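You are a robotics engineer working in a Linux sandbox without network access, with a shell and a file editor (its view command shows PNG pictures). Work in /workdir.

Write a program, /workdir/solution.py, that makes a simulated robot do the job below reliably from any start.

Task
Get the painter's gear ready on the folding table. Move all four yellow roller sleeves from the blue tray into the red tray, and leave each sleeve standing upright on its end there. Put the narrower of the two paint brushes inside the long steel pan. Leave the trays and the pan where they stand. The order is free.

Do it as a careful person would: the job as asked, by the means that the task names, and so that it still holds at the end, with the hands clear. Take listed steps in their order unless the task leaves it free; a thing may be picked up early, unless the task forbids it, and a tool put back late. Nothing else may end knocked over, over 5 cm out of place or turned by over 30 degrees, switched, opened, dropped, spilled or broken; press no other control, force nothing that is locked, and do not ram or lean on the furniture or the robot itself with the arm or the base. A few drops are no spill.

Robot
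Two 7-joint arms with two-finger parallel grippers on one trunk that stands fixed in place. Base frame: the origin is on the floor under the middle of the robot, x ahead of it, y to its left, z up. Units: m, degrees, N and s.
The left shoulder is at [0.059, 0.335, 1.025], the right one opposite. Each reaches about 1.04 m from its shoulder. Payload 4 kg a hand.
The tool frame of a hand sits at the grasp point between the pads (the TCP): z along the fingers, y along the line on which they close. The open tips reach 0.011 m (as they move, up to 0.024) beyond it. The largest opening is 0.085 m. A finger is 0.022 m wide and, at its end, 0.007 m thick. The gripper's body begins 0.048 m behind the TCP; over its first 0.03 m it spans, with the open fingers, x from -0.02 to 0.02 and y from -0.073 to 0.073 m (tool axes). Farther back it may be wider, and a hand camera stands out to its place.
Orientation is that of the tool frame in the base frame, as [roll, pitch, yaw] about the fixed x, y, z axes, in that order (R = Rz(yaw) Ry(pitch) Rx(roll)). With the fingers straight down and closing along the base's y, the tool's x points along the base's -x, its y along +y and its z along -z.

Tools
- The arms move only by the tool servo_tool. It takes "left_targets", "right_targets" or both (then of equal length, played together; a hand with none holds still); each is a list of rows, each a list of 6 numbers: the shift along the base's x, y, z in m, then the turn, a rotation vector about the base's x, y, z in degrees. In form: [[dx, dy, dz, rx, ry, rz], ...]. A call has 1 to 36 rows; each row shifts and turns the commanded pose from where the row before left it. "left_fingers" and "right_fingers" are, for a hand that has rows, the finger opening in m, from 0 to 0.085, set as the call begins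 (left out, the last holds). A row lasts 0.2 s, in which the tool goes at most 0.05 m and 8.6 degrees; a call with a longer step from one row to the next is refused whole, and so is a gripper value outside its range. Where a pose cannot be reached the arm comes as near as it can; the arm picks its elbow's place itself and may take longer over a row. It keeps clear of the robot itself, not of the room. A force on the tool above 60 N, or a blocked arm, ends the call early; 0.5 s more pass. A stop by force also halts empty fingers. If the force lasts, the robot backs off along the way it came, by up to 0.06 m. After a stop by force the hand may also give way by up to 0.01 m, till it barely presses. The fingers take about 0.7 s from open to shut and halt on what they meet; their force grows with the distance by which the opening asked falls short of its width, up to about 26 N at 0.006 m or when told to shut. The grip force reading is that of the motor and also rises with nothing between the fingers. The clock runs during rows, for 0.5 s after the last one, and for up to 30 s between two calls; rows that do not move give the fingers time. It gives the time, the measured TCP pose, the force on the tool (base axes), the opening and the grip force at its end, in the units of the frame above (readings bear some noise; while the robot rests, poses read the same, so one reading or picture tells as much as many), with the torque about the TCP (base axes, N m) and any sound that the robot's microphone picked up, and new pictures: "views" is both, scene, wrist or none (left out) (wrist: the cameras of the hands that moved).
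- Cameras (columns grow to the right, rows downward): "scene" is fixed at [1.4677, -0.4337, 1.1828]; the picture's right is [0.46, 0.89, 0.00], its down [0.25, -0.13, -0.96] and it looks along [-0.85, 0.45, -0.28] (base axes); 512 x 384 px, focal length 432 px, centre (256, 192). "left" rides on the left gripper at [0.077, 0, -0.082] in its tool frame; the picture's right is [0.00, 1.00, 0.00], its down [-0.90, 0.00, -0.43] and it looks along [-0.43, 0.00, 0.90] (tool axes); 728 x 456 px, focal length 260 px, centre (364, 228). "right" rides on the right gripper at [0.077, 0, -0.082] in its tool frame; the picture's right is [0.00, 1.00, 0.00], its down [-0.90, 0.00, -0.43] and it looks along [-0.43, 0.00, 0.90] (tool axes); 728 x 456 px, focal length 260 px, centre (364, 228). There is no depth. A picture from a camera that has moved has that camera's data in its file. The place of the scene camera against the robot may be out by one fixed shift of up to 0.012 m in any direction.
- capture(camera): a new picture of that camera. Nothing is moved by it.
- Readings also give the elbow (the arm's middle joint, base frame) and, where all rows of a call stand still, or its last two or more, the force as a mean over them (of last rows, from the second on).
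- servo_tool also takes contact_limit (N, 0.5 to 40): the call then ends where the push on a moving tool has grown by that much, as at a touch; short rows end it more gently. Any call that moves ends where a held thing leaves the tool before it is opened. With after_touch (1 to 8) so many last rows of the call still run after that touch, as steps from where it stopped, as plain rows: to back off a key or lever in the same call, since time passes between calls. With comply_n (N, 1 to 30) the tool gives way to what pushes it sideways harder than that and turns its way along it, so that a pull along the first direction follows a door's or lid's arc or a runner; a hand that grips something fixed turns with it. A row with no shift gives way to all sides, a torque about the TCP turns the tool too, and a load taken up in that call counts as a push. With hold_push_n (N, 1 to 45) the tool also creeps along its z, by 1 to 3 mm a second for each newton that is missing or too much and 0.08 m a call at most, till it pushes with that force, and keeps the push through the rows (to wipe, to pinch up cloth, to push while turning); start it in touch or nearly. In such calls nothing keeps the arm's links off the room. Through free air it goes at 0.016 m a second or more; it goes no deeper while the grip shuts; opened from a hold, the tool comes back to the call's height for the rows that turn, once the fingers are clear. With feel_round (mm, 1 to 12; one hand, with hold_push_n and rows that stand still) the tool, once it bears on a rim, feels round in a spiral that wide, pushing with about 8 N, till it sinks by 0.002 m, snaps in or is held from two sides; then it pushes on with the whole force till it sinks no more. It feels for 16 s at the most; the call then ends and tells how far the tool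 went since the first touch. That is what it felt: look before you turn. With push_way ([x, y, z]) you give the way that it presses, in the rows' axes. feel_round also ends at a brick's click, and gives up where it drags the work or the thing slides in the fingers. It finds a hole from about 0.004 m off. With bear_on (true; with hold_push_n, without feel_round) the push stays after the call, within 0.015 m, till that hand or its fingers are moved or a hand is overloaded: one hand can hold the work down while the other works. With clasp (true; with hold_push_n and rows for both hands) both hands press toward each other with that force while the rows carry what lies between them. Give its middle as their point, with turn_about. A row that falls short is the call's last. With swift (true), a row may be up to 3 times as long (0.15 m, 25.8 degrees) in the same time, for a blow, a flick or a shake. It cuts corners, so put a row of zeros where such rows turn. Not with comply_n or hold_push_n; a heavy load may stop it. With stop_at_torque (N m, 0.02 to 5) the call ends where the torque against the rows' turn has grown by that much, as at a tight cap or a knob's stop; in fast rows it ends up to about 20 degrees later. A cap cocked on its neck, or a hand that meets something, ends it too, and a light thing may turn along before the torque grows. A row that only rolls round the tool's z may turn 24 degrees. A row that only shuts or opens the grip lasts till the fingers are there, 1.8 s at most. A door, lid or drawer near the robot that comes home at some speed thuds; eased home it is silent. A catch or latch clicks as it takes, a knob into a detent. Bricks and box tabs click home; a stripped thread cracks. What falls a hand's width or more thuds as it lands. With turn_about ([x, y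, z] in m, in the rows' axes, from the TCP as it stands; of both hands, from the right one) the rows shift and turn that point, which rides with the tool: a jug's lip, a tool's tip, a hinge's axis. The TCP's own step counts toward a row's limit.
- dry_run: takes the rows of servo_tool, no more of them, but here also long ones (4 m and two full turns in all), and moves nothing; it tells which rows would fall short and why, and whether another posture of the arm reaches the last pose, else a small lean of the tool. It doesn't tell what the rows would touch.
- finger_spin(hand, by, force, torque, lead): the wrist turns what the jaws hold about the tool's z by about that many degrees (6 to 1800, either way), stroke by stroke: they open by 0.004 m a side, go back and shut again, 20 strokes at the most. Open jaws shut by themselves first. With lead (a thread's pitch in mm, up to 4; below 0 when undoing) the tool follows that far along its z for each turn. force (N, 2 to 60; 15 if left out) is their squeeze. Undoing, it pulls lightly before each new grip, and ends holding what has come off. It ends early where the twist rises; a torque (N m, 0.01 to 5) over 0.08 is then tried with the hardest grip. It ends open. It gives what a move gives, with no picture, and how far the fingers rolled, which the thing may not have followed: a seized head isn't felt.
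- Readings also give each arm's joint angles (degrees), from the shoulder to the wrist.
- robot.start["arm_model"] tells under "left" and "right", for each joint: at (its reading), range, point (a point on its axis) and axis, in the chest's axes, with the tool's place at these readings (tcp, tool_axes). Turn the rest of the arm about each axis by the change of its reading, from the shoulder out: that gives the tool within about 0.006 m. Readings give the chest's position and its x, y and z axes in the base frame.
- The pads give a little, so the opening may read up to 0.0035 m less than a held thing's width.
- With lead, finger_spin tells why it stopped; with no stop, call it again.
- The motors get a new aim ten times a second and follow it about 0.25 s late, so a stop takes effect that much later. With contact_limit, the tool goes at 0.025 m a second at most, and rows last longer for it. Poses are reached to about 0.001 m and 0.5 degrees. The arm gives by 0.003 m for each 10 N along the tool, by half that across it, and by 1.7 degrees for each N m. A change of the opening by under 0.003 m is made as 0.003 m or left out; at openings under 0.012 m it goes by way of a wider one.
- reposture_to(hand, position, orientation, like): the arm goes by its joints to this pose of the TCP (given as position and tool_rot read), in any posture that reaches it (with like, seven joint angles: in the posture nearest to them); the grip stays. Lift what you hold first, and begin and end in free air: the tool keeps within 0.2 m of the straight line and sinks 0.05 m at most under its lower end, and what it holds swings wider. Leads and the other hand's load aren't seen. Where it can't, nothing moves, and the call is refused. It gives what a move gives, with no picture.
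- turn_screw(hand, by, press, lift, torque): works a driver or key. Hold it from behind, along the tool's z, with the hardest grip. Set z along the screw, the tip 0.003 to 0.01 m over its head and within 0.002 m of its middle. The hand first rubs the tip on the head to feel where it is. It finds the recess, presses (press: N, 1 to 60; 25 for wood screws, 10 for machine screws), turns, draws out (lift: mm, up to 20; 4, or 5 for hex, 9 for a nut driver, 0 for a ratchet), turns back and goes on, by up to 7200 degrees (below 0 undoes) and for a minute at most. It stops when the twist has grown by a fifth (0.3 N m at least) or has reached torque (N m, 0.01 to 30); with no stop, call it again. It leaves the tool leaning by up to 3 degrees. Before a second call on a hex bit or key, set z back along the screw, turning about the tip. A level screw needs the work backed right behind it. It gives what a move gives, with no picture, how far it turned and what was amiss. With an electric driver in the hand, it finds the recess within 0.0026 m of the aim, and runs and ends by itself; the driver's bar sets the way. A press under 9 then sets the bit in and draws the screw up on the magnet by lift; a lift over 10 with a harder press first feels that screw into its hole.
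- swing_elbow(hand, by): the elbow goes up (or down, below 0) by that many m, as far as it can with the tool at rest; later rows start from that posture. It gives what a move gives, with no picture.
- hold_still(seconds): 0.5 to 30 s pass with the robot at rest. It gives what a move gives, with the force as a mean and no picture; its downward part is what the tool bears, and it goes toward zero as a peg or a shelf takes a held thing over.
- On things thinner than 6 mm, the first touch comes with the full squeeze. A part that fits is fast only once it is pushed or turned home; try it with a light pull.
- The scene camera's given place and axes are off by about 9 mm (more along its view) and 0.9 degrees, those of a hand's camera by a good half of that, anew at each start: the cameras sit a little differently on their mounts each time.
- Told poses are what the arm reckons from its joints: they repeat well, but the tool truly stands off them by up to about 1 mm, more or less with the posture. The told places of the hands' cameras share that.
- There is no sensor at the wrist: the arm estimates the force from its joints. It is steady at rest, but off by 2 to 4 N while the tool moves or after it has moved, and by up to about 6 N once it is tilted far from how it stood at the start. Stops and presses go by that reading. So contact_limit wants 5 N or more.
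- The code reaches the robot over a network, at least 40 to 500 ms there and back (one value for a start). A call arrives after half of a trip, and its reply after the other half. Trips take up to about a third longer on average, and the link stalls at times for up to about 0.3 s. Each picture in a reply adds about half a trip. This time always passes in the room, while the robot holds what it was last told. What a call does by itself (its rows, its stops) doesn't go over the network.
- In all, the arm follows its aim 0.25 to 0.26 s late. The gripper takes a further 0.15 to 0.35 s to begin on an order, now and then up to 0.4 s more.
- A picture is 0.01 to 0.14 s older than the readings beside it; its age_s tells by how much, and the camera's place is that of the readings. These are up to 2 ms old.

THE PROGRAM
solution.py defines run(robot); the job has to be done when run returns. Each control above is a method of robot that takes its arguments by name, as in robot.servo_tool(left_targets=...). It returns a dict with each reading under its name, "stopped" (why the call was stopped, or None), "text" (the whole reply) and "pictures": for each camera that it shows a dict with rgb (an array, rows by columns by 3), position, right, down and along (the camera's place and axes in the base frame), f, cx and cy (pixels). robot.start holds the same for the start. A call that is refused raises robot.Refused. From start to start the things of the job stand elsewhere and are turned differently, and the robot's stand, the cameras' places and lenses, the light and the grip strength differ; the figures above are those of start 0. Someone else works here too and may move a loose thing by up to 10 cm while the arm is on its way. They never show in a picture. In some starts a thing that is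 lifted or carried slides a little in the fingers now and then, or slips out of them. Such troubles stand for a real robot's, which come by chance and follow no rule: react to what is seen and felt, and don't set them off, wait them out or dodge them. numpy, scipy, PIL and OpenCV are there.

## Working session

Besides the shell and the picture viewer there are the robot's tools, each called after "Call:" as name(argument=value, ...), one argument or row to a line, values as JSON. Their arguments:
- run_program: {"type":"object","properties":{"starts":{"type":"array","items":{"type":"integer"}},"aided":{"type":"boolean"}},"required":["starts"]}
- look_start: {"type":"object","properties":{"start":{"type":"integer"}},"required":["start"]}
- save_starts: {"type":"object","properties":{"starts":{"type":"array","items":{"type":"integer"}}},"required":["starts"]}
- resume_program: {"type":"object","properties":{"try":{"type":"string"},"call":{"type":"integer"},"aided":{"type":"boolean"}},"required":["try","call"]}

Start 0 reads:
clock: 0.0
left_position: [0.4284, 0.1664, 1.0841]
left_tool_rot: [-180.0, 0.0, -180.0]
left_wrist_force: [0.0, 0.0, 0.0]
left_torque: [0.0, 0.0, 0.0]
left_opening: 0.0851
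left_grip_force: 0.1
left_joint angles: [-9.5, 17.7, -45.9, 83.9, 12.7, 83.7, 143.6]
left_elbow: [0.1808, 0.3579, 1.4269]
right_position: [0.4846, -0.2464, 1.071]
right_tool_rot: [179.9, 0.1, 179.9]
right_wrist_force: [0.0, 0.0, 0.0]
right_torque: [0.0, 0.0, 0.0]
right_opening: 0.0851
right_grip_force: 0.1
right_joint angles: [-29.4, 30.4, -68.1, 80.3, 28.0, 87.5, 143.1]
right_elbow: [0.2369, -0.44, 1.3912]
chest position: [0.0002, 0.0001, 1.0246]
chest axes: [[1.0, 0.0, 0.0], [0.0, 1.0, 0.0], [0.0, 0.0, 1.0]]
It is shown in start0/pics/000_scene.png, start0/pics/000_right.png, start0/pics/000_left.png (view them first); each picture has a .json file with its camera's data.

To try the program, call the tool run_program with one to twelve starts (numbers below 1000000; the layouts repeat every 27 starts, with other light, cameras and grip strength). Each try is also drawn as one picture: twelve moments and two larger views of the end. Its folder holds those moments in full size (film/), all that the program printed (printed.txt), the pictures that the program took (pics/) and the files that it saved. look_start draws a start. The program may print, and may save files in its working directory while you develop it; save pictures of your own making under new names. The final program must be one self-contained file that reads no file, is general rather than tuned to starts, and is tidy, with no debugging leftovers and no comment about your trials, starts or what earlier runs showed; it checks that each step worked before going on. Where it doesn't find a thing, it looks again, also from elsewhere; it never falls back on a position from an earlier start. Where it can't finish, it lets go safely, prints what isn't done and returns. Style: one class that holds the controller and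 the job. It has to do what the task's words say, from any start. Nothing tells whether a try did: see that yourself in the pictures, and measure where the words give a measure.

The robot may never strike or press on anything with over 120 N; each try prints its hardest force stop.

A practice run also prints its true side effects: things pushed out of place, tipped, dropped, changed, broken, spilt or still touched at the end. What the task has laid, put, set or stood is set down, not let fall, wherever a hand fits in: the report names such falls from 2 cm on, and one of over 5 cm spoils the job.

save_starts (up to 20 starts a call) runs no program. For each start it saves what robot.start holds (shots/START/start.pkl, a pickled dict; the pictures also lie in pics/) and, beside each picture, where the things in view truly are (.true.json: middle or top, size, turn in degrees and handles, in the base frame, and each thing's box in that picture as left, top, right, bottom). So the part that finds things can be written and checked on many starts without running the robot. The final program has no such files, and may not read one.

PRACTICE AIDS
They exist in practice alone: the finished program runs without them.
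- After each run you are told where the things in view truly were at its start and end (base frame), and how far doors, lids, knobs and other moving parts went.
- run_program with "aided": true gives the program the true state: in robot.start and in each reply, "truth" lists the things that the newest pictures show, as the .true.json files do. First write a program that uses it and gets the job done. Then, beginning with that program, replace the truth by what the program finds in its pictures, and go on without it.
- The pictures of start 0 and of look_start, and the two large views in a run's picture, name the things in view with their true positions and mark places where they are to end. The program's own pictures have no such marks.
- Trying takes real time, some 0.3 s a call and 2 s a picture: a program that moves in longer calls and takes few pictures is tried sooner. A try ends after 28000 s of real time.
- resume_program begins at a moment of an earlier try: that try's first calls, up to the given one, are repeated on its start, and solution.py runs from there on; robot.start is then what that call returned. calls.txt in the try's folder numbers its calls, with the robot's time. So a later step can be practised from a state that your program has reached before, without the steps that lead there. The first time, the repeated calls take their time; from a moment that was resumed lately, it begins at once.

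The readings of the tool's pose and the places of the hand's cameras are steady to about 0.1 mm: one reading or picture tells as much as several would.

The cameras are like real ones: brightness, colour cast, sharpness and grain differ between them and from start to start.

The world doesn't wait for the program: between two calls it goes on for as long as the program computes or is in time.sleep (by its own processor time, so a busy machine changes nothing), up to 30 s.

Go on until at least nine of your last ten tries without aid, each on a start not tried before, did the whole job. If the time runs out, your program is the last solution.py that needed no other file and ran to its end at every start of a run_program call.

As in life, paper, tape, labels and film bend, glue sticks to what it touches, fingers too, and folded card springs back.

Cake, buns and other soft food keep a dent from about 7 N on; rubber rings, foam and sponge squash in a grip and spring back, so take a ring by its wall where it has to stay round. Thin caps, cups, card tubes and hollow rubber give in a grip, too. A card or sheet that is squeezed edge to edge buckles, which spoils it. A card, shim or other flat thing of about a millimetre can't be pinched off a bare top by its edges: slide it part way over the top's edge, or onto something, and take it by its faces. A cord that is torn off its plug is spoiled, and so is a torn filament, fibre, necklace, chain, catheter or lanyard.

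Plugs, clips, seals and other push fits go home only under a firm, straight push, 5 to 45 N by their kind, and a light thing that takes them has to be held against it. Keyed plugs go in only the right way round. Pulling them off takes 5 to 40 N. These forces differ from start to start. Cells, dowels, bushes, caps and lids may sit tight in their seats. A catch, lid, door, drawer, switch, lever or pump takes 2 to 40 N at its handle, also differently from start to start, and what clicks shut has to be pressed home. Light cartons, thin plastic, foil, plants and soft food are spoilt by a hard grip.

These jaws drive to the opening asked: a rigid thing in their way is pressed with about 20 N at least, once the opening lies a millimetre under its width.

```bash
cd /workdir; ls -laR . | head -50; cat start0/pics/*.json; nproc; python3 -V; free -g
```

```text
.:
total 16
drwxr-xr-x  4 agent agent 4096 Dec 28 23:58 .
drwxr-xr-x 22 root  root  4096 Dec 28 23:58 ..
drwxr-xr-x  2 agent agent 4096 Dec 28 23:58 pics
drwxr-xr-x  3 agent agent 4096 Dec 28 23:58 start0

./pics:
total 8
drwxr-xr-x 2 agent agent 4096 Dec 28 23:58 .
drwxr-xr-x 4 agent agent 4096 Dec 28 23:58 ..

./start0:
total 12
drwxr-xr-x 3 agent agent 4096 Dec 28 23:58 .
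drwxr-xr-x 4 agent agent 4096 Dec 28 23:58 ..
drwxr-xr-x 2 agent agent 4096 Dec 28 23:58 pics

./start0/pics:
total 1292
drwxr-xr-x 2 agent agent   4096 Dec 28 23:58 .
drwxr-xr-x 3 agent agent   4096 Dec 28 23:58 ..
-rw-r--r-- 1 agent agent    192 Jan  1  1970 000_left.json
-rw-r--r-- 1 agent agent 482010 Jan  1  1970 000_left.png
-rw-r--r-- 1 agent agent    195 Jan  1  1970 000_right.json
-rw-r--r-- 1 agent agent 499229 Jan  1  1970 000_right.png
-rw-r--r-- 1 agent agent    197 Jan  1  1970 000_scene.json
-rw-r--r-- 1 agent agent 318961 Jan  1  1970 000_scene.png
{"position": [0.3501, 0.1664, 1.1652], "right": [0.0016, 1.0, 0.0008], "down": [0.9024, -0.0018, 0.4311], "along": [0.4311, 0.0, -0.9024], "f": 260.2, "cx": 364.0, "cy": 228.0, "age_s": 0.041}{"position": [0.4073, -0.2468, 1.152], "right": [0.0022, 1.0, 0.0021], "down": [0.9016, -0.0029, 0.4326], "along": [0.4326, 0.0009, -0.9016], "f": 260.2, "cx": 364.0, "cy": 228.0, "age_s": 0.053}{"position": [1.4677, -0.4337, 1.1828], "right": [0.4638, 0.8859, 0.0], "down": [0.2466, -0.1291, -0.9605], "along": [-0.8509, 0.4455, -0.2784], "f": 431.7, "cx": 256.0, "cy": 192.0, "age_s": 0.06}2
Python 3.13.15
               total        used        free      shared  buff/cache   available
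Mem:               3           0           3           0           0           3
Swap:              0           0           0
```

View /workdir/start0/pics/000_scene.png

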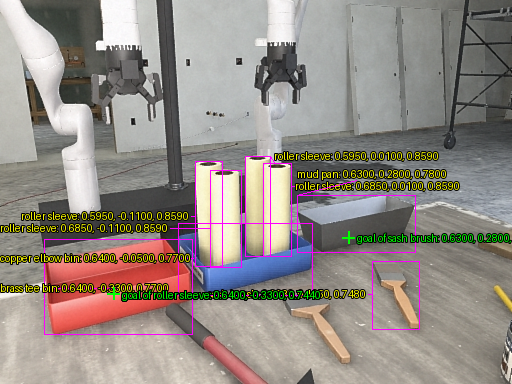

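View /workdir/start0/pics/000_right.png

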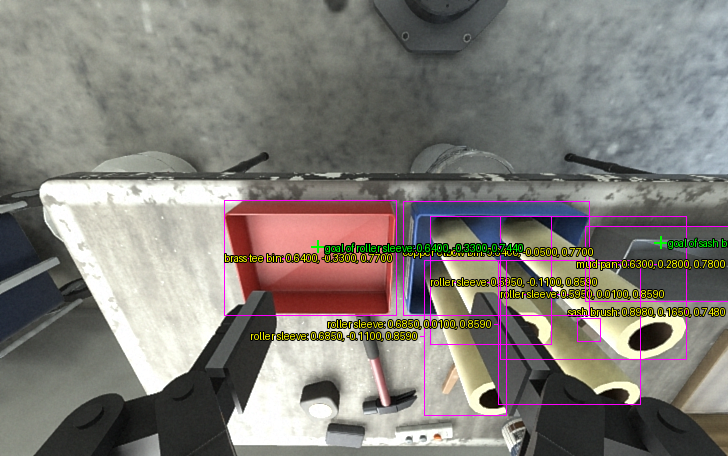

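View /workdir/start0/pics/000_left.png

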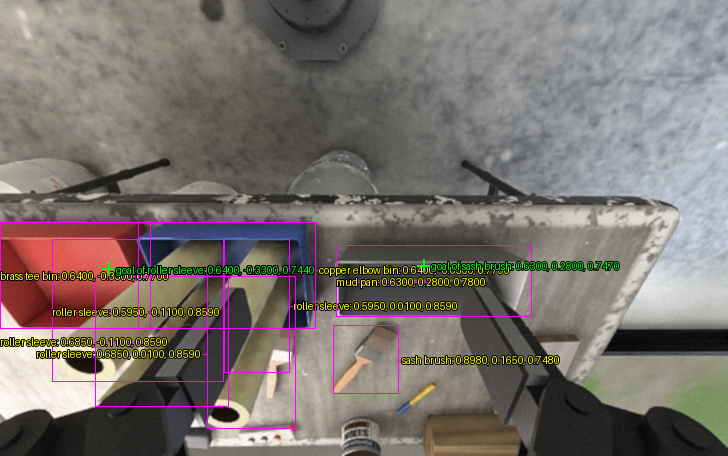

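Call:
save_starts(
  starts=[0,1,2,3,4,5,6,7,8,9,10,11,12,13],
)

```text
shots/0: start.pkl, pics/000_scene.true.json, pics/000_right.true.json, pics/000_left.true.json
shots/1: start.pkl, pics/000_scene.true.json, pics/000_right.true.json, pics/000_left.true.json
shots/2: start.pkl, pics/000_scene.true.json, pics/000_right.true.json, pics/000_left.true.json
shots/3: start.pkl, pics/000_scene.true.json, pics/000_right.true.json, pics/000_left.true.json
shots/4: start.pkl, pics/000_scene.true.json, pics/000_right.true.json, pics/000_left.true.json
shots/5: start.pkl, pics/000_scene.true.json, pics/000_right.true.json, pics/000_left.true.json
shots/6: start.pkl, pics/000_scene.true.json, pics/000_right.true.json, pics/000_left.true.json
shots/7: start.pkl, pics/000_scene.true.json, pics/000_right.true.json, pics/000_left.true.json
shots/8: start.pkl, pics/000_scene.true.json, pics/000_right.true.json, pics/000_left.true.json
shots/9: start.pkl, pics/000_scene.true.json, pics/000_right.true.json, pics/000_left.true.json
shots/10: start.pkl, pics/000_scene.true.json, pics/000_right.true.json, pics/000_left.true.json
shots/11: start.pkl, pics/000_scene.true.json, pics/000_right.true.json, pics/000_left.true.json
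shots/12: start.pkl, pics/000_scene.true.json, pics/000_right.true.json, pics/000_left.true.json
shots/13: start.pkl, pics/000_scene.true.json, pics/000_right.true.json, pics/000_left.true.json
```

```bash
cd /workdir; ls -R shots/0 shots/1; cat shots/0/pics/000_scene.true.json; echo; python3 -c "
import pickle
d=pickle.load(open('shots/0/start.pkl','rb'))
for k,v in d.items():
    if k=='pictures':
        for c,p in v.items(): print(c,{a:(b.shape if hasattr(b,'shape') else b) for a,b in p.items()})
    else: print(k,repr(v))
"
```

```text
shots/0:
pics
start.pkl

shots/0/pics:
000_left.json
000_left.png
000_left.true.json
000_right.json
000_right.png
000_right.true.json
000_scene.json
000_scene.png
000_scene.true.json

shots/1:
pics
start.pkl

shots/1/pics:
000_left.json
000_left.png
000_left.true.json
000_right.json
000_right.png
000_right.true.json
000_scene.json
000_scene.png
000_scene.true.json
{"time_s": 0.0, "things": [{"name": "roller sleeve", "centre": [0.595, -0.11, 0.859], "size": [0.058, 0.055, 0.23], "yaw": 0.0, "tilt": 0, "foot_top_z": [0.744, 0.974], "box": [195, 161, 222, 266]}, {"name": "brass tee bin", "top": [0.64, -0.33, 0.744], "size": [0.174, 0.234], "yaw": 0.0}, {"name": "roller sleeve", "centre": [0.595, 0.01, 0.859], "size": [0.058, 0.055, 0.23], "yaw": 0.0, "tilt": 0, "foot_top_z": [0.744, 0.974], "box": [245, 156, 270, 256]}, {"name": "roller sleeve", "centre": [0.685, -0.11, 0.859], "size": [0.058, 0.055, 0.23], "yaw": 0.0, "tilt": 0, "foot_top_z": [0.744, 0.974], "box": [210, 170, 241, 267]}, {"name": "roller sleeve", "centre": [0.685, 0.01, 0.859], "size": [0.058, 0.055, 0.23], "yaw": 0.0, "tilt": 0, "foot_top_z": [0.744, 0.974], "box": [263, 163, 291, 256]}, {"name": "sash brush", "centre": [0.898, 0.165, 0.748], "size": [0.242, 0.052, 0.016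], "yaw": 150.0, "tilt": 0, "foot_top_z": [0.739, 0.757], "box": [372, 261, 419, 329]}, {"name": "mud pan", "centre": [0.63, 0.28, 0.78], "size": [0.3, 0.11, 0.08], "yaw": 90.0, "tilt": 0, "foot_top_z": [0.74, 0.82], "box": [297, 195, 415, 252]}, {"name": "brass tee bin", "centre": [0.64, -0.33, 0.77], "size": [0.19, 0.25, 0.06], "yaw": 0.0, "tilt": 0, "foot_top_z": [0.74, 0.8], "box": [44, 239, 192, 334]}, {"name": "copper elbow bin", "centre": [0.64, -0.05, 0.77], "size": [0.19, 0.25, 0.06], "yaw": 0.0, "tilt": 0, "foot_top_z": [0.74, 0.8], "box": [178, 223, 312, 295]}]}
stopped None
text 'clock: 0.0\nleft_position: [0.4284, 0.1664, 1.0841]\nleft_tool_rot: [-180.0, 0.0, -180.0]\nleft_wrist_force: [0.0, 0.0, 0.0]\nleft_torque: [0.0, 0.0, 0.0]\nleft_opening: 0.0851\nleft_grip_force: 0.1\nleft_joint angles: [-9.5, 17.7, -45.9, 83.9, 12.7, 83.7, 143.6]\nleft_elbow: [0.1808, 0.3579, 1.4269]\nright_position: [0.4846, -0.2464, 1.071]\nright_tool_rot: [179.9, 0.1, 179.9]\nright_wrist_force: [0.0, 0.0, 0.0]\nright_torque: [0.0, 0.0, 0.0]\nright_opening: 0.0851\nright_grip_force: 0.1\nright_joint angles: [-29.4, 30.4, -68.1, 80.3, 28.0, 87.5, 143.1]\nright_elbow: [0.2369, -0.44, 1.3912]\nchest position: [0.0002, 0.0001, 1.0246]\nchest axes: [[1.0, 0.0, 0.0], [0.0, 1.0, 0.0], [0.0, 0.0, 1.0]]'
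clock 0.0
left_position [0.4284, 0.1664, 1.0841]
left_tool_rot [-180.0, 0.0, -180.0]
left_wrist_force [0.0, 0.0, 0.0]
left_torque [0.0, 0.0, 0.0]
left_opening 0.0851
left_grip_force 0.1
left_joint angles [-9.5, 17.7, -45.9, 83.9, 12.7, 83.7, 143.6]
left_elbow [0.1808, 0.3579, 1.4269]
right_position [0.4846, -0.2464, 1.071]
right_tool_rot [179.9, 0.1, 179.9]
right_wrist_force [0.0, 0.0, 0.0]
right_torque [0.0, 0.0, 0.0]
right_opening 0.0851
right_grip_force 0.1
right_joint angles [-29.4, 30.4, -68.1, 80.3, 28.0, 87.5, 143.1]
right_elbow [0.2369, -0.44, 1.3912]
chest position [0.0002, 0.0001, 1.0246]
chest axes [[1.0, 0.0, 0.0], [0.0, 1.0, 0.0], [0.0, 0.0, 1.0]]
scene {'position': (3,), 'right': (3,), 'down': (3,), 'along': (3,), 'f': 431.7, 'cx': 256.0, 'cy': 192.0, 'age_s': 0.06, 'rgb': (384, 512, 3)}
right {'position': (3,), 'right': (3,), 'down': (3,), 'along': (3,), 'f': 260.2, 'cx': 364.0, 'cy': 228.0, 'age_s': 0.053, 'rgb': (456, 728, 3)}
left {'position': (3,), 'right': (3,), 'down': (3,), 'along': (3,), 'f': 260.2, 'cx': 364.0, 'cy': 228.0, 'age_s': 0.041, 'rgb': (456, 728, 3)}
arm_model {'left': {'at': [-9.45, 17.74, -45.88, 83.94, 12.69, 83.66, 143.57], 'range': [[-175.0, 175.0], [-126.0, 126.0], [-175.0, 175.0], [2.0, 145.0], [-175.0, 175.0], [-117.0, 117.0], [-175.0, 175.0]], 'point': [[0.06, 0.33, -0.1284], [0.0591, 0.3353, 0.0], [0.1213, 0.3521, 0.2004], [0.181, 0.3576, 0.4021], [0.344, 0.2294, 0.3805], [0.4286, 0.1667, 0.3688], [0.4285, 0.1665, 0.2014]], 'axis': [[0.0, 0.0, -1.0], [-0.1643, 0.9864, 0.0], [0.3006, 0.0501, 0.9524], [0.56, 0.7991, -0.2188], [0.7994, -0.5905, -0.1105], [0.5941, 0.8044, -0.0005], [-0.0004, -0.0003, -1.0]], 'slides': [False, False, False, False, False, False, False], 'tcp': [0.4284, 0.1664, 0.0593], 'tool_axes': [[-1.0, 0.0004, 0.0004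], [0.0004, 1.0, -0.0003], [-0.0004, -0.0003, -1.0]]}, 'right': {'at': [-29.38, 30.42, -68.1, 80.34, 28.04, 87.52, 143.06], 'range': [[-175.0, 175.0], [-126.0, 126.0], [-175.0, 175.0], [2.0, 145.0], [-175.0, 175.0], [-117.0, 117.0], [-175.0, 175.0]], 'point': [[0.06, -0.33, -0.1284], [0.0574, -0.3347, 0.0], [0.1471, -0.3925, 0.1814], [0.2366, -0.4402, 0.3658], [0.3999, -0.3106, 0.3602], [0.4844, -0.2469, 0.3558], [0.4845, -0.2466, 0.1883]], 'axis': [[0.0, 0.0, 1.0], [0.4905, 0.8714, 0.0], [-0.4412, 0.2484, -0.8623], [-0.5142, 0.7176, 0.4698], [-0.7991, -0.5998, 0.0415], [-0.6003, 0.7998, 0.0001], [-0.0013, -0.0012, 1.0]], 'slides': [False, False, False, False, False, False, False], 'tcp': [0.4847, -0.2464, 0.0463], 'tool_axes': [[-1.0, 0.0009, -0.0013], [0.0009, 1.0, 0.0012], [0.0013, 0.0012, -1.0]]}}
```

```bash
cd /workdir; cat > summ.py <<'E'
import json,glob,pickle,sys
for s in map(int,sys.argv[1:]):
    d=pickle.load(open(f'shots/{s}/start.pkl','rb'))
    print('== ',s,d['left_position'],d['left_tool_rot'],d['right_position'],d['right_tool_rot'],d['chest position'], d['pictures']['scene']['position'],d['pictures']['scene']['f'],d['pictures']['left']['f'],d['pictures']['right']['f'])
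    seen=set()
    for c in ['scene','left','right']:
        for t in json.load(open(f'shots/{s}/pics/000_{c}.true.json'))['things']:
            k=(t['name'],tuple(t.get('centre',t.get('top'))))
            if k in seen or 'top' in t: continue
            seen.add(k)
            print('   ',t['name'],t.get('centre'),t['size'],t['yaw'],t.get('foot_top_z'))
E
python3 summ.py 0 1 2 3 4 5 6 7 8 9 10 11 12 13
python3 -c "
from PIL import Image
W=Image.new('RGB',(512*4,384*4))
for s in range(14):
    W.paste(Image.open(f'shots/{s}/pics/000_scene.png'),(s%4*512,s//4*384))
W.save('m_scene.png')
"
```

```text
==  0 [0.4284, 0.1664, 1.0841] [-180.0, 0.0, -180.0] [0.4846, -0.2464, 1.071] [179.9, 0.1, 179.9] [0.0002, 0.0001, 1.0246] [ 1.4677 -0.4337  1.1828] 431.7 260.2 260.2
    roller sleeve [0.595, -0.11, 0.859] [0.058, 0.055, 0.23] 0.0 [0.744, 0.974]
    roller sleeve [0.595, 0.01, 0.859] [0.058, 0.055, 0.23] 0.0 [0.744, 0.974]
    roller sleeve [0.685, -0.11, 0.859] [0.058, 0.055, 0.23] 0.0 [0.744, 0.974]
    roller sleeve [0.685, 0.01, 0.859] [0.058, 0.055, 0.23] 0.0 [0.744, 0.974]
    sash brush [0.898, 0.165, 0.748] [0.242, 0.052, 0.016] 150.0 [0.739, 0.757]
    mud pan [0.63, 0.28, 0.78] [0.3, 0.11, 0.08] 90.0 [0.74, 0.82]
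    brass tee bin [0.64, -0.33, 0.77] [0.19, 0.25, 0.06] 0.0 [0.74, 0.8]
    copper elbow bin [0.64, -0.05, 0.77] [0.19, 0.25, 0.06] 0.0 [0.74, 0.8]
==  1 [0.437, 0.1437, 1.0785] [180.0, 0.0, -180.0] [0.4704, -0.2726, 1.0605] [180.0, 0.1, 179.9] [0.0, -0.0001, 1.0247] [ 1.4349 -0.5057  1.1458] 489.3 260.2 260.2
    roller sleeve [0.595, -0.11, 0.859] [0.058, 0.055, 0.23] 0.0 [0.744, 0.974]
    roller sleeve [0.595, 0.01, 0.859] [0.058, 0.055, 0.23] 0.0 [0.744, 0.974]
    roller sleeve [0.685, -0.11, 0.859] [0.058, 0.055, 0.23] 0.0 [0.744, 0.974]
    roller sleeve [0.685, 0.01, 0.859] [0.058, 0.055, 0.23] 0.0 [0.744, 0.974]
    sash brush [0.898, 0.165, 0.748] [0.242, 0.052, 0.016] 150.0 [0.739, 0.757]
    mud pan [0.63, 0.28, 0.78] [0.3, 0.11, 0.08] 90.0 [0.74, 0.82]
    brass tee bin [0.64, -0.33, 0.77] [0.19, 0.25, 0.06] 0.0 [0.74, 0.8]
    copper elbow bin [0.64, -0.05, 0.77] [0.19, 0.25, 0.06] 0.0 [0.74, 0.8]
==  2 [0.4214, 0.1843, 1.1383] [180.0, 0.0, 180.0] [0.4263, -0.1701, 1.0582] [180.0, -0.1, -179.9] [-0.0001, 0.0001, 1.025] [ 1.4689 -0.3191  1.2064] 436.0 260.2 260.2
    roller sleeve [0.595, -0.01, 0.859] [0.058, 0.055, 0.23] 0.0 [0.744, 0.974]
    roller sleeve [0.595, 0.11, 0.859] [0.058, 0.055, 0.23] 0.0 [0.744, 0.974]
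    roller sleeve [0.685, -0.01, 0.859] [0.058, 0.055, 0.23] 0.0 [0.744, 0.974]
    roller sleeve [0.685, 0.11, 0.859] [0.058, 0.055, 0.23] 0.0 [0.744, 0.974]
    sash brush [0.898, 0.265, 0.748] [0.242, 0.052, 0.016] 150.0 [0.739, 0.757]
    mud pan [0.63, 0.38, 0.78] [0.3, 0.11, 0.08] 90.0 [0.74, 0.82]
    brass tee bin [0.64, -0.23, 0.77] [0.19, 0.25, 0.06] 0.0 [0.74, 0.8]
    copper elbow bin [0.64, 0.05, 0.77] [0.19, 0.25, 0.06] 0.0 [0.74, 0.8]
==  3 [0.4688, 0.2742, 1.0466] [179.9, 0.0, 179.9] [0.4451, -0.1139, 1.0611] [180.0, -0.1, -180.0] [0.0001, -0.0, 1.0249] [ 1.4848 -0.2761  1.2217] 442.6 260.2 260.2
    roller sleeve [0.595, -0.01, 0.859] [0.058, 0.055, 0.23] 0.0 [0.744, 0.974]
    roller sleeve [0.595, 0.11, 0.859] [0.058, 0.055, 0.23] 0.0 [0.744, 0.974]
    roller sleeve [0.685, -0.01, 0.859] [0.058, 0.055, 0.23] 0.0 [0.744, 0.974]
    roller sleeve [0.685, 0.11, 0.859] [0.058, 0.055, 0.23] 0.0 [0.744, 0.974]
    sash brush [0.898, 0.265, 0.748] [0.242, 0.052, 0.016] 150.0 [0.739, 0.757]
    mud pan [0.63, 0.38, 0.78] [0.3, 0.11, 0.08] 90.0 [0.74, 0.82]
    brass tee bin [0.64, -0.23, 0.77] [0.19, 0.25, 0.06] 0.0 [0.74, 0.8]
    copper elbow bin [0.64, 0.05, 0.77] [0.19, 0.25, 0.06] 0.0 [0.74, 0.8]
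==  4 [0.4119, 0.2043, 1.1115] [180.0, 0.0, 180.0] [0.4095, -0.2095, 1.1064] [-179.9, 0.0, -180.0] [0.0, 0.0, 1.0249] [ 1.4502 -0.4023  1.2053] 432.6 260.2 260.2
    roller sleeve [0.595, -0.06, 0.859] [0.058, 0.055, 0.23] 0.0 [0.744, 0.974]
    roller sleeve [0.595, 0.06, 0.859] [0.058, 0.055, 0.23] 0.0 [0.744, 0.974]
    roller sleeve [0.685, -0.06, 0.859] [0.058, 0.055, 0.23] 0.0 [0.744, 0.974]
    roller sleeve [0.685, 0.06, 0.859] [0.058, 0.055, 0.23] 0.0 [0.744, 0.974]
    sash brush [0.898, 0.215, 0.748] [0.242, 0.052, 0.016] 150.0 [0.739, 0.757]
    mud pan [0.63, 0.33, 0.78] [0.3, 0.11, 0.08] 90.0 [0.74, 0.82]
    brass tee bin [0.64, -0.28, 0.77] [0.19, 0.25, 0.06] 0.0 [0.74, 0.8]
==  5 [0.456, 0.296, 1.1013] [-180.0, 0.0, 180.0] [0.4365, -0.1441, 1.0691] [-180.0, 0.0, 180.0] [-0.0001, -0.0002, 1.0249] [ 0.2647 -1.0898  1.1883] 527.5 260.2 260.2
    roller sleeve [0.595, -0.01, 0.859] [0.058, 0.055, 0.23] 0.0 [0.744, 0.974]
    roller sleeve [0.595, 0.11, 0.859] [0.058, 0.055, 0.23] 0.0 [0.744, 0.974]
    roller sleeve [0.685, -0.01, 0.859] [0.058, 0.055, 0.23] 0.0 [0.744, 0.974]
    roller sleeve [0.685, 0.11, 0.859] [0.058, 0.055, 0.23] 0.0 [0.744, 0.974]
    sash brush [0.898, 0.265, 0.748] [0.242, 0.052, 0.016] 150.0 [0.739, 0.757]
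    mud pan [0.63, 0.38, 0.78] [0.3, 0.11, 0.08] 90.0 [0.74, 0.82]
    brass tee bin [0.64, -0.23, 0.77] [0.19, 0.25, 0.06] 0.0 [0.74, 0.8]
    copper elbow bin [0.64, 0.05, 0.77] [0.19, 0.25, 0.06] 0.0 [0.74, 0.8]
==  6 [0.4427, 0.1249, 1.0748] [180.0, 0.1, 180.0] [0.4559, -0.2947, 1.0684] [180.0, 0.0, -180.0] [0.0001, 0.0001, 1.025] [1.4479 1.3149 1.5243] 527.5 260.2 260.2
    roller sleeve [0.595, -0.16, 0.859] [0.058, 0.055, 0.23] 0.0 [0.744, 0.974]
    roller sleeve [0.595, -0.04, 0.859] [0.058, 0.055, 0.23] 0.0 [0.744, 0.974]
    roller sleeve [0.685, -0.16, 0.859] [0.058, 0.055, 0.23] 0.0 [0.744, 0.974]
    roller sleeve [0.685, -0.04, 0.859] [0.058, 0.055, 0.23] 0.0 [0.744, 0.974]
    sash brush [0.898, 0.115, 0.748] [0.242, 0.052, 0.016] 150.0 [0.739, 0.757]
    mud pan [0.63, 0.23, 0.78] [0.3, 0.11, 0.08] 90.0 [0.74, 0.82]
    brass tee bin [0.64, -0.38, 0.77] [0.19, 0.25, 0.06] 0.0 [0.74, 0.8]
    copper elbow bin [0.64, -0.1, 0.77] [0.19, 0.25, 0.06] 0.0 [0.74, 0.8]
==  7 [0.4204, 0.1864, 1.137] [180.0, 0.0, -180.0] [0.4151, -0.1984, 1.1044] [180.0, 0.0, -180.0] [0.0, -0.0001, 1.0249] [-0.2501 -1.8636  1.5989] 527.5 260.2 260.2
    roller sleeve [0.595, -0.11, 0.859] [0.058, 0.055, 0.23] 0.0 [0.744, 0.974]
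    roller sleeve [0.595, 0.01, 0.859] [0.058, 0.055, 0.23] 0.0 [0.744, 0.974]
    roller sleeve [0.685, -0.11, 0.859] [0.058, 0.055, 0.23] 0.0 [0.744, 0.974]
    roller sleeve [0.685, 0.01, 0.859] [0.058, 0.055, 0.23] 0.0 [0.744, 0.974]
    sash brush [0.898, 0.165, 0.748] [0.242, 0.052, 0.016] 150.0 [0.739, 0.757]
    mud pan [0.63, 0.28, 0.78] [0.3, 0.11, 0.08] 90.0 [0.74, 0.82]
    brass tee bin [0.64, -0.33, 0.77] [0.19, 0.25, 0.06] 0.0 [0.74, 0.8]
    copper elbow bin [0.64, -0.05, 0.77] [0.19, 0.25, 0.06] 0.0 [0.74, 0.8]
==  8 [0.4395, 0.1347, 1.0835] [-180.0, 0.0, 179.9] [0.4928, -0.2292, 1.0557] [-180.0, 0.1, 180.0] [0.0002, -0.0, 1.0251] [ 1.4675 -0.461   1.1253] 423.2 260.2 260.2
    roller sleeve [0.595, -0.11, 0.859] [0.058, 0.055, 0.23] 0.0 [0.744, 0.974]
    roller sleeve [0.595, 0.01, 0.859] [0.058, 0.055, 0.23] 0.0 [0.744, 0.974]
    roller sleeve [0.685, -0.11, 0.859] [0.058, 0.055, 0.23] 0.0 [0.744, 0.974]
    roller sleeve [0.685, 0.01, 0.859] [0.058, 0.055, 0.23] 0.0 [0.744, 0.974]
    sash brush [0.898, 0.165, 0.748] [0.242, 0.052, 0.016] 150.0 [0.739, 0.757]
    mud pan [0.63, 0.28, 0.78] [0.3, 0.11, 0.08] 90.0 [0.74, 0.82]
    brass tee bin [0.64, -0.33, 0.77] [0.19, 0.25, 0.06] 0.0 [0.74, 0.8]
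    copper elbow bin [0.64, -0.05, 0.77] [0.19, 0.25, 0.06] 0.0 [0.74, 0.8]
==  9 [0.4462, 0.1099, 1.0578] [180.0, 0.0, 179.9] [0.4344, -0.3274, 1.0808] [179.9, 0.1, 179.9] [-0.0001, 0.0001, 1.0249] [ 1.0053 -0.96    1.1145] 496.1 260.2 260.2
    roller sleeve [0.595, -0.21, 0.859] [0.058, 0.055, 0.23] 0.0 [0.744, 0.974]
    roller sleeve [0.595, -0.09, 0.859] [0.058, 0.055, 0.23] 0.0 [0.744, 0.974]
    roller sleeve [0.685, -0.21, 0.859] [0.058, 0.055, 0.23] 0.0 [0.744, 0.974]
    roller sleeve [0.685, -0.09, 0.859] [0.058, 0.055, 0.23] 0.0 [0.744, 0.974]
    sash brush [0.898, 0.065, 0.748] [0.242, 0.052, 0.016] 150.0 [0.739, 0.757]
    mud pan [0.63, 0.18, 0.78] [0.3, 0.11, 0.08] 90.0 [0.74, 0.82]
    brass tee bin [0.64, -0.43, 0.77] [0.19, 0.25, 0.06] 0.0 [0.74, 0.8]
    copper elbow bin [0.64, -0.15, 0.77] [0.19, 0.25, 0.06] 0.0 [0.74, 0.8]
==  10 [0.4179, 0.1918, 1.0865] [-180.0, 0.1, 180.0] [0.4697, -0.2728, 1.0402] [180.0, 0.0, -180.0] [0.0001, -0.0002, 1.0248] [ 1.3726 -0.6068  1.085 ] 475.8 260.2 260.2
    roller sleeve [0.595, -0.11, 0.859] [0.058, 0.055, 0.23] 0.0 [0.744, 0.974]
    roller sleeve [0.595, 0.01, 0.859] [0.058, 0.055, 0.23] 0.0 [0.744, 0.974]
    roller sleeve [0.685, -0.11, 0.859] [0.058, 0.055, 0.23] 0.0 [0.744, 0.974]
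    roller sleeve [0.685, 0.01, 0.859] [0.058, 0.055, 0.23] 0.0 [0.744, 0.974]
    sash brush [0.898, 0.165, 0.748] [0.242, 0.052, 0.016] 150.0 [0.739, 0.757]
    mud pan [0.63, 0.28, 0.78] [0.3, 0.11, 0.08] 90.0 [0.74, 0.82]
    brass tee bin [0.64, -0.33, 0.77] [0.19, 0.25, 0.06] 0.0 [0.74, 0.8]
    copper elbow bin [0.64, -0.05, 0.77] [0.19, 0.25, 0.06] 0.0 [0.74, 0.8]
==  11 [0.4411, 0.1296, 1.1092] [180.0, 0.0, -179.9] [0.4149, -0.1986, 1.0792] [179.9, 0.0, 179.9] [0.0001, -0.0001, 1.0247] [ 1.4312 -0.5123  1.1434] 488.2 260.2 260.2
    roller sleeve [0.595, -0.11, 0.859] [0.058, 0.055, 0.23] 0.0 [0.744, 0.974]
    roller sleeve [0.595, 0.01, 0.859] [0.058, 0.055, 0.23] 0.0 [0.744, 0.974]
    roller sleeve [0.685, -0.11, 0.859] [0.058, 0.055, 0.23] 0.0 [0.744, 0.974]
    roller sleeve [0.685, 0.01, 0.859] [0.058, 0.055, 0.23] 0.0 [0.744, 0.974]
    sash brush [0.898, 0.165, 0.748] [0.242, 0.052, 0.016] 150.0 [0.739, 0.757]
    mud pan [0.63, 0.28, 0.78] [0.3, 0.11, 0.08] 90.0 [0.74, 0.82]
    brass tee bin [0.64, -0.33, 0.77] [0.19, 0.25, 0.06] 0.0 [0.74, 0.8]
    copper elbow bin [0.64, -0.05, 0.77] [0.19, 0.25, 0.06] 0.0 [0.74, 0.8]
==  12 [0.4287, 0.1648, 1.066] [-180.0, 0.0, 179.9] [0.401, -0.2257, 1.1407] [180.0, 0.2, 180.0] [0.0, -0.0, 1.0248] [ 1.4504 -0.6037  1.1512] 492.6 260.2 260.2
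    roller sleeve [0.645, -0.16, 0.859] [0.058, 0.055, 0.23] 0.0 [0.744, 0.974]
    roller sleeve [0.645, -0.04, 0.859] [0.058, 0.055, 0.23] 0.0 [0.744, 0.974]
    roller sleeve [0.735, -0.16, 0.859] [0.058, 0.055, 0.23] 0.0 [0.744, 0.974]
    roller sleeve [0.735, -0.04, 0.859] [0.058, 0.055, 0.23] 0.0 [0.744, 0.974]
    sash brush [0.948, 0.115, 0.748] [0.242, 0.052, 0.016] 150.0 [0.739, 0.757]
    mud pan [0.68, 0.23, 0.78] [0.3, 0.11, 0.08] 90.0 [0.74, 0.82]
==  13 [0.4359, 0.1468, 1.1408] [180.0, 0.0, -180.0] [0.4217, -0.1835, 1.0986] [179.9, 0.1, 180.0] [0.0, -0.0001, 1.0249] [ 1.4712 -0.3862  1.166 ] 429.6 260.2 260.2
    roller sleeve [0.595, -0.06, 0.859] [0.058, 0.055, 0.23] 0.0 [0.744, 0.974]
    roller sleeve [0.595, 0.06, 0.859] [0.058, 0.055, 0.23] 0.0 [0.744, 0.974]
    roller sleeve [0.685, -0.06, 0.859] [0.058, 0.055, 0.23] 0.0 [0.744, 0.974]
    roller sleeve [0.685, 0.06, 0.859] [0.058, 0.055, 0.23] 0.0 [0.744, 0.974]
    sash brush [0.898, 0.215, 0.748] [0.242, 0.052, 0.016] 150.0 [0.739, 0.757]
    mud pan [0.63, 0.33, 0.78] [0.3, 0.11, 0.08] 90.0 [0.74, 0.82]
    brass tee bin [0.64, -0.28, 0.77] [0.19, 0.25, 0.06] 0.0 [0.74, 0.8]
    copper elbow bin [0.64, 0.0, 0.77] [0.19, 0.25, 0.06] 0.0 [0.74, 0.8]
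```

View /workdir/m_scene.png

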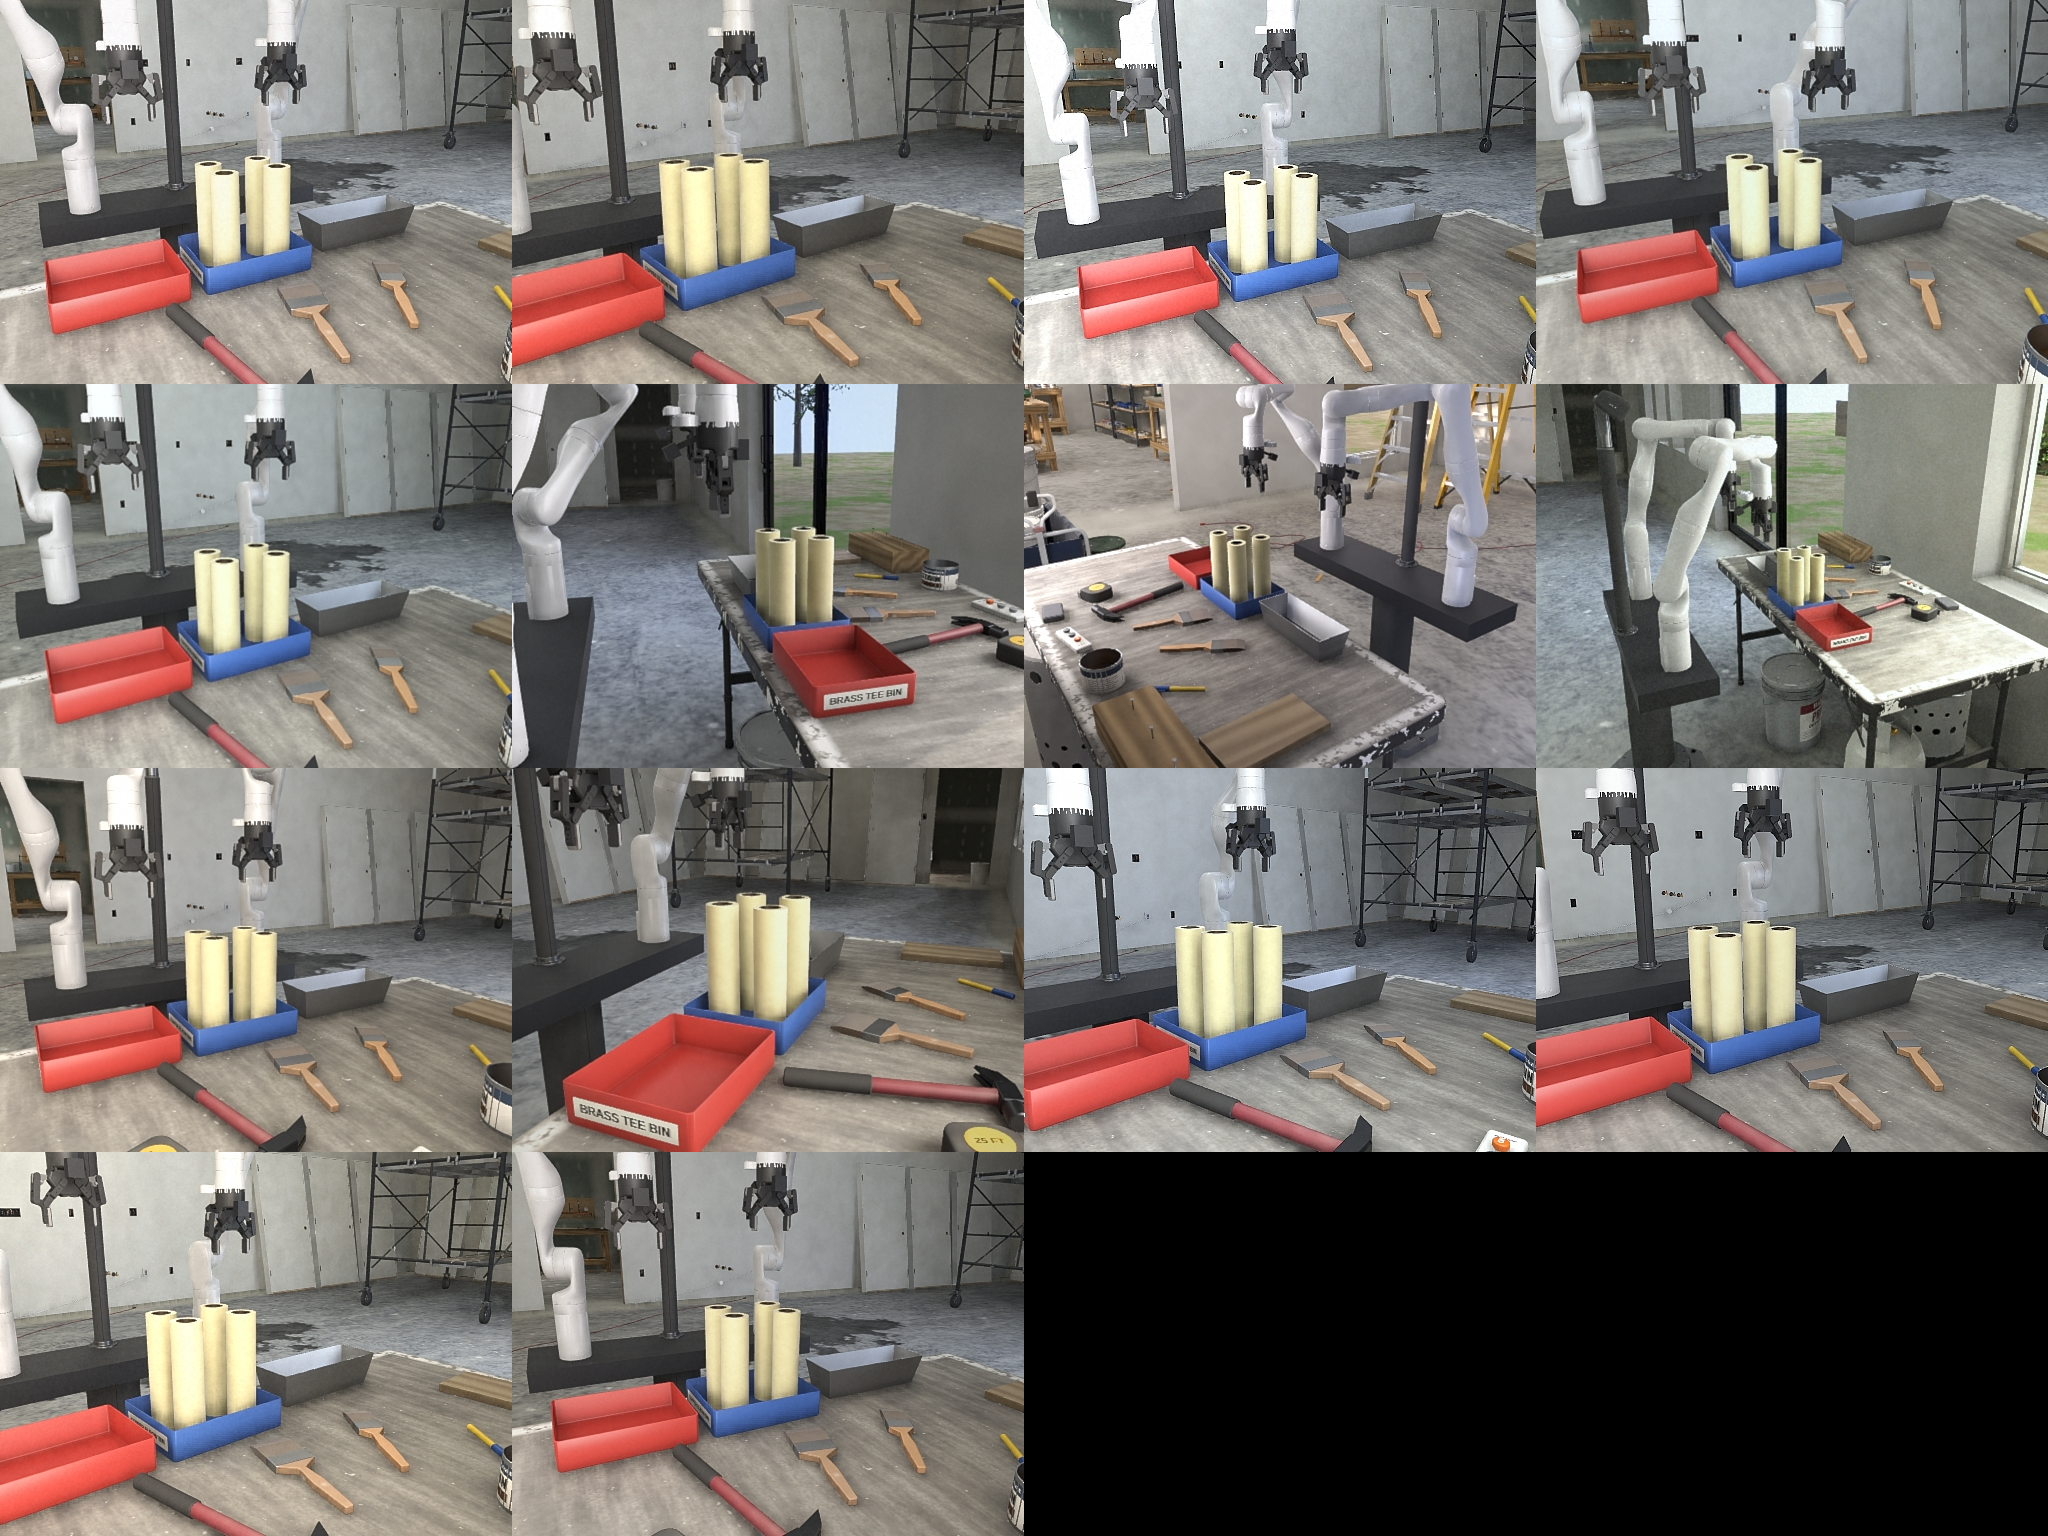

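Call:
save_starts(
  starts=[14,15,16,17,18,19,20,21,22,23,24,25,26,27,28,1000,5001,77777,123456,999999],
)

```text
shots/14: start.pkl, pics/000_scene.true.json, pics/000_right.true.json, pics/000_left.true.json
shots/15: start.pkl, pics/000_scene.true.json, pics/000_right.true.json, pics/000_left.true.json
shots/16: start.pkl, pics/000_scene.true.json, pics/000_right.true.json, pics/000_left.true.json
shots/17: start.pkl, pics/000_scene.true.json, pics/000_right.true.json, pics/000_left.true.json
shots/18: start.pkl, pics/000_scene.true.json, pics/000_right.true.json, pics/000_left.true.json
shots/19: start.pkl, pics/000_scene.true.json, pics/000_right.true.json, pics/000_left.true.json
shots/20: start.pkl, pics/000_scene.true.json, pics/000_right.true.json, pics/000_left.true.json
shots/21: start.pkl, pics/000_scene.true.json, pics/000_right.true.json, pics/000_left.true.json
shots/22: start.pkl, pics/000_scene.true.json, pics/000_right.true.json, pics/000_left.true.json
shots/23: start.pkl, pics/000_scene.true.json, pics/000_right.true.json, pics/000_left.true.json
shots/24: start.pkl, pics/000_scene.true.json, pics/000_right.true.json, pics/000_left.true.json
shots/25: start.pkl, pics/000_scene.true.json, pics/000_right.true.json, pics/000_left.true.json
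shots/26: start.pkl, pics/000_scene.true.json, pics/000_right.true.json, pics/000_left.true.json
shots/27: start.pkl, pics/000_scene.true.json, pics/000_right.true.json, pics/000_left.true.json
shots/28: start.pkl, pics/000_scene.true.json, pics/000_right.true.json, pics/000_left.true.json
shots/1000: start.pkl, pics/000_scene.true.json, pics/000_right.true.json, pics/000_left.true.json
shots/5001: start.pkl, pics/000_scene.true.json, pics/000_right.true.json, pics/000_left.true.json
shots/77777: start.pkl, pics/000_scene.true.json, pics/000_right.true.json, pics/000_left.true.json
shots/123456: start.pkl, pics/000_scene.true.json, pics/000_right.true.json, pics/000_left.true.json
shots/999999: start.pkl, pics/000_scene.true.json, pics/000_right.true.json, pics/000_left.true.json
```

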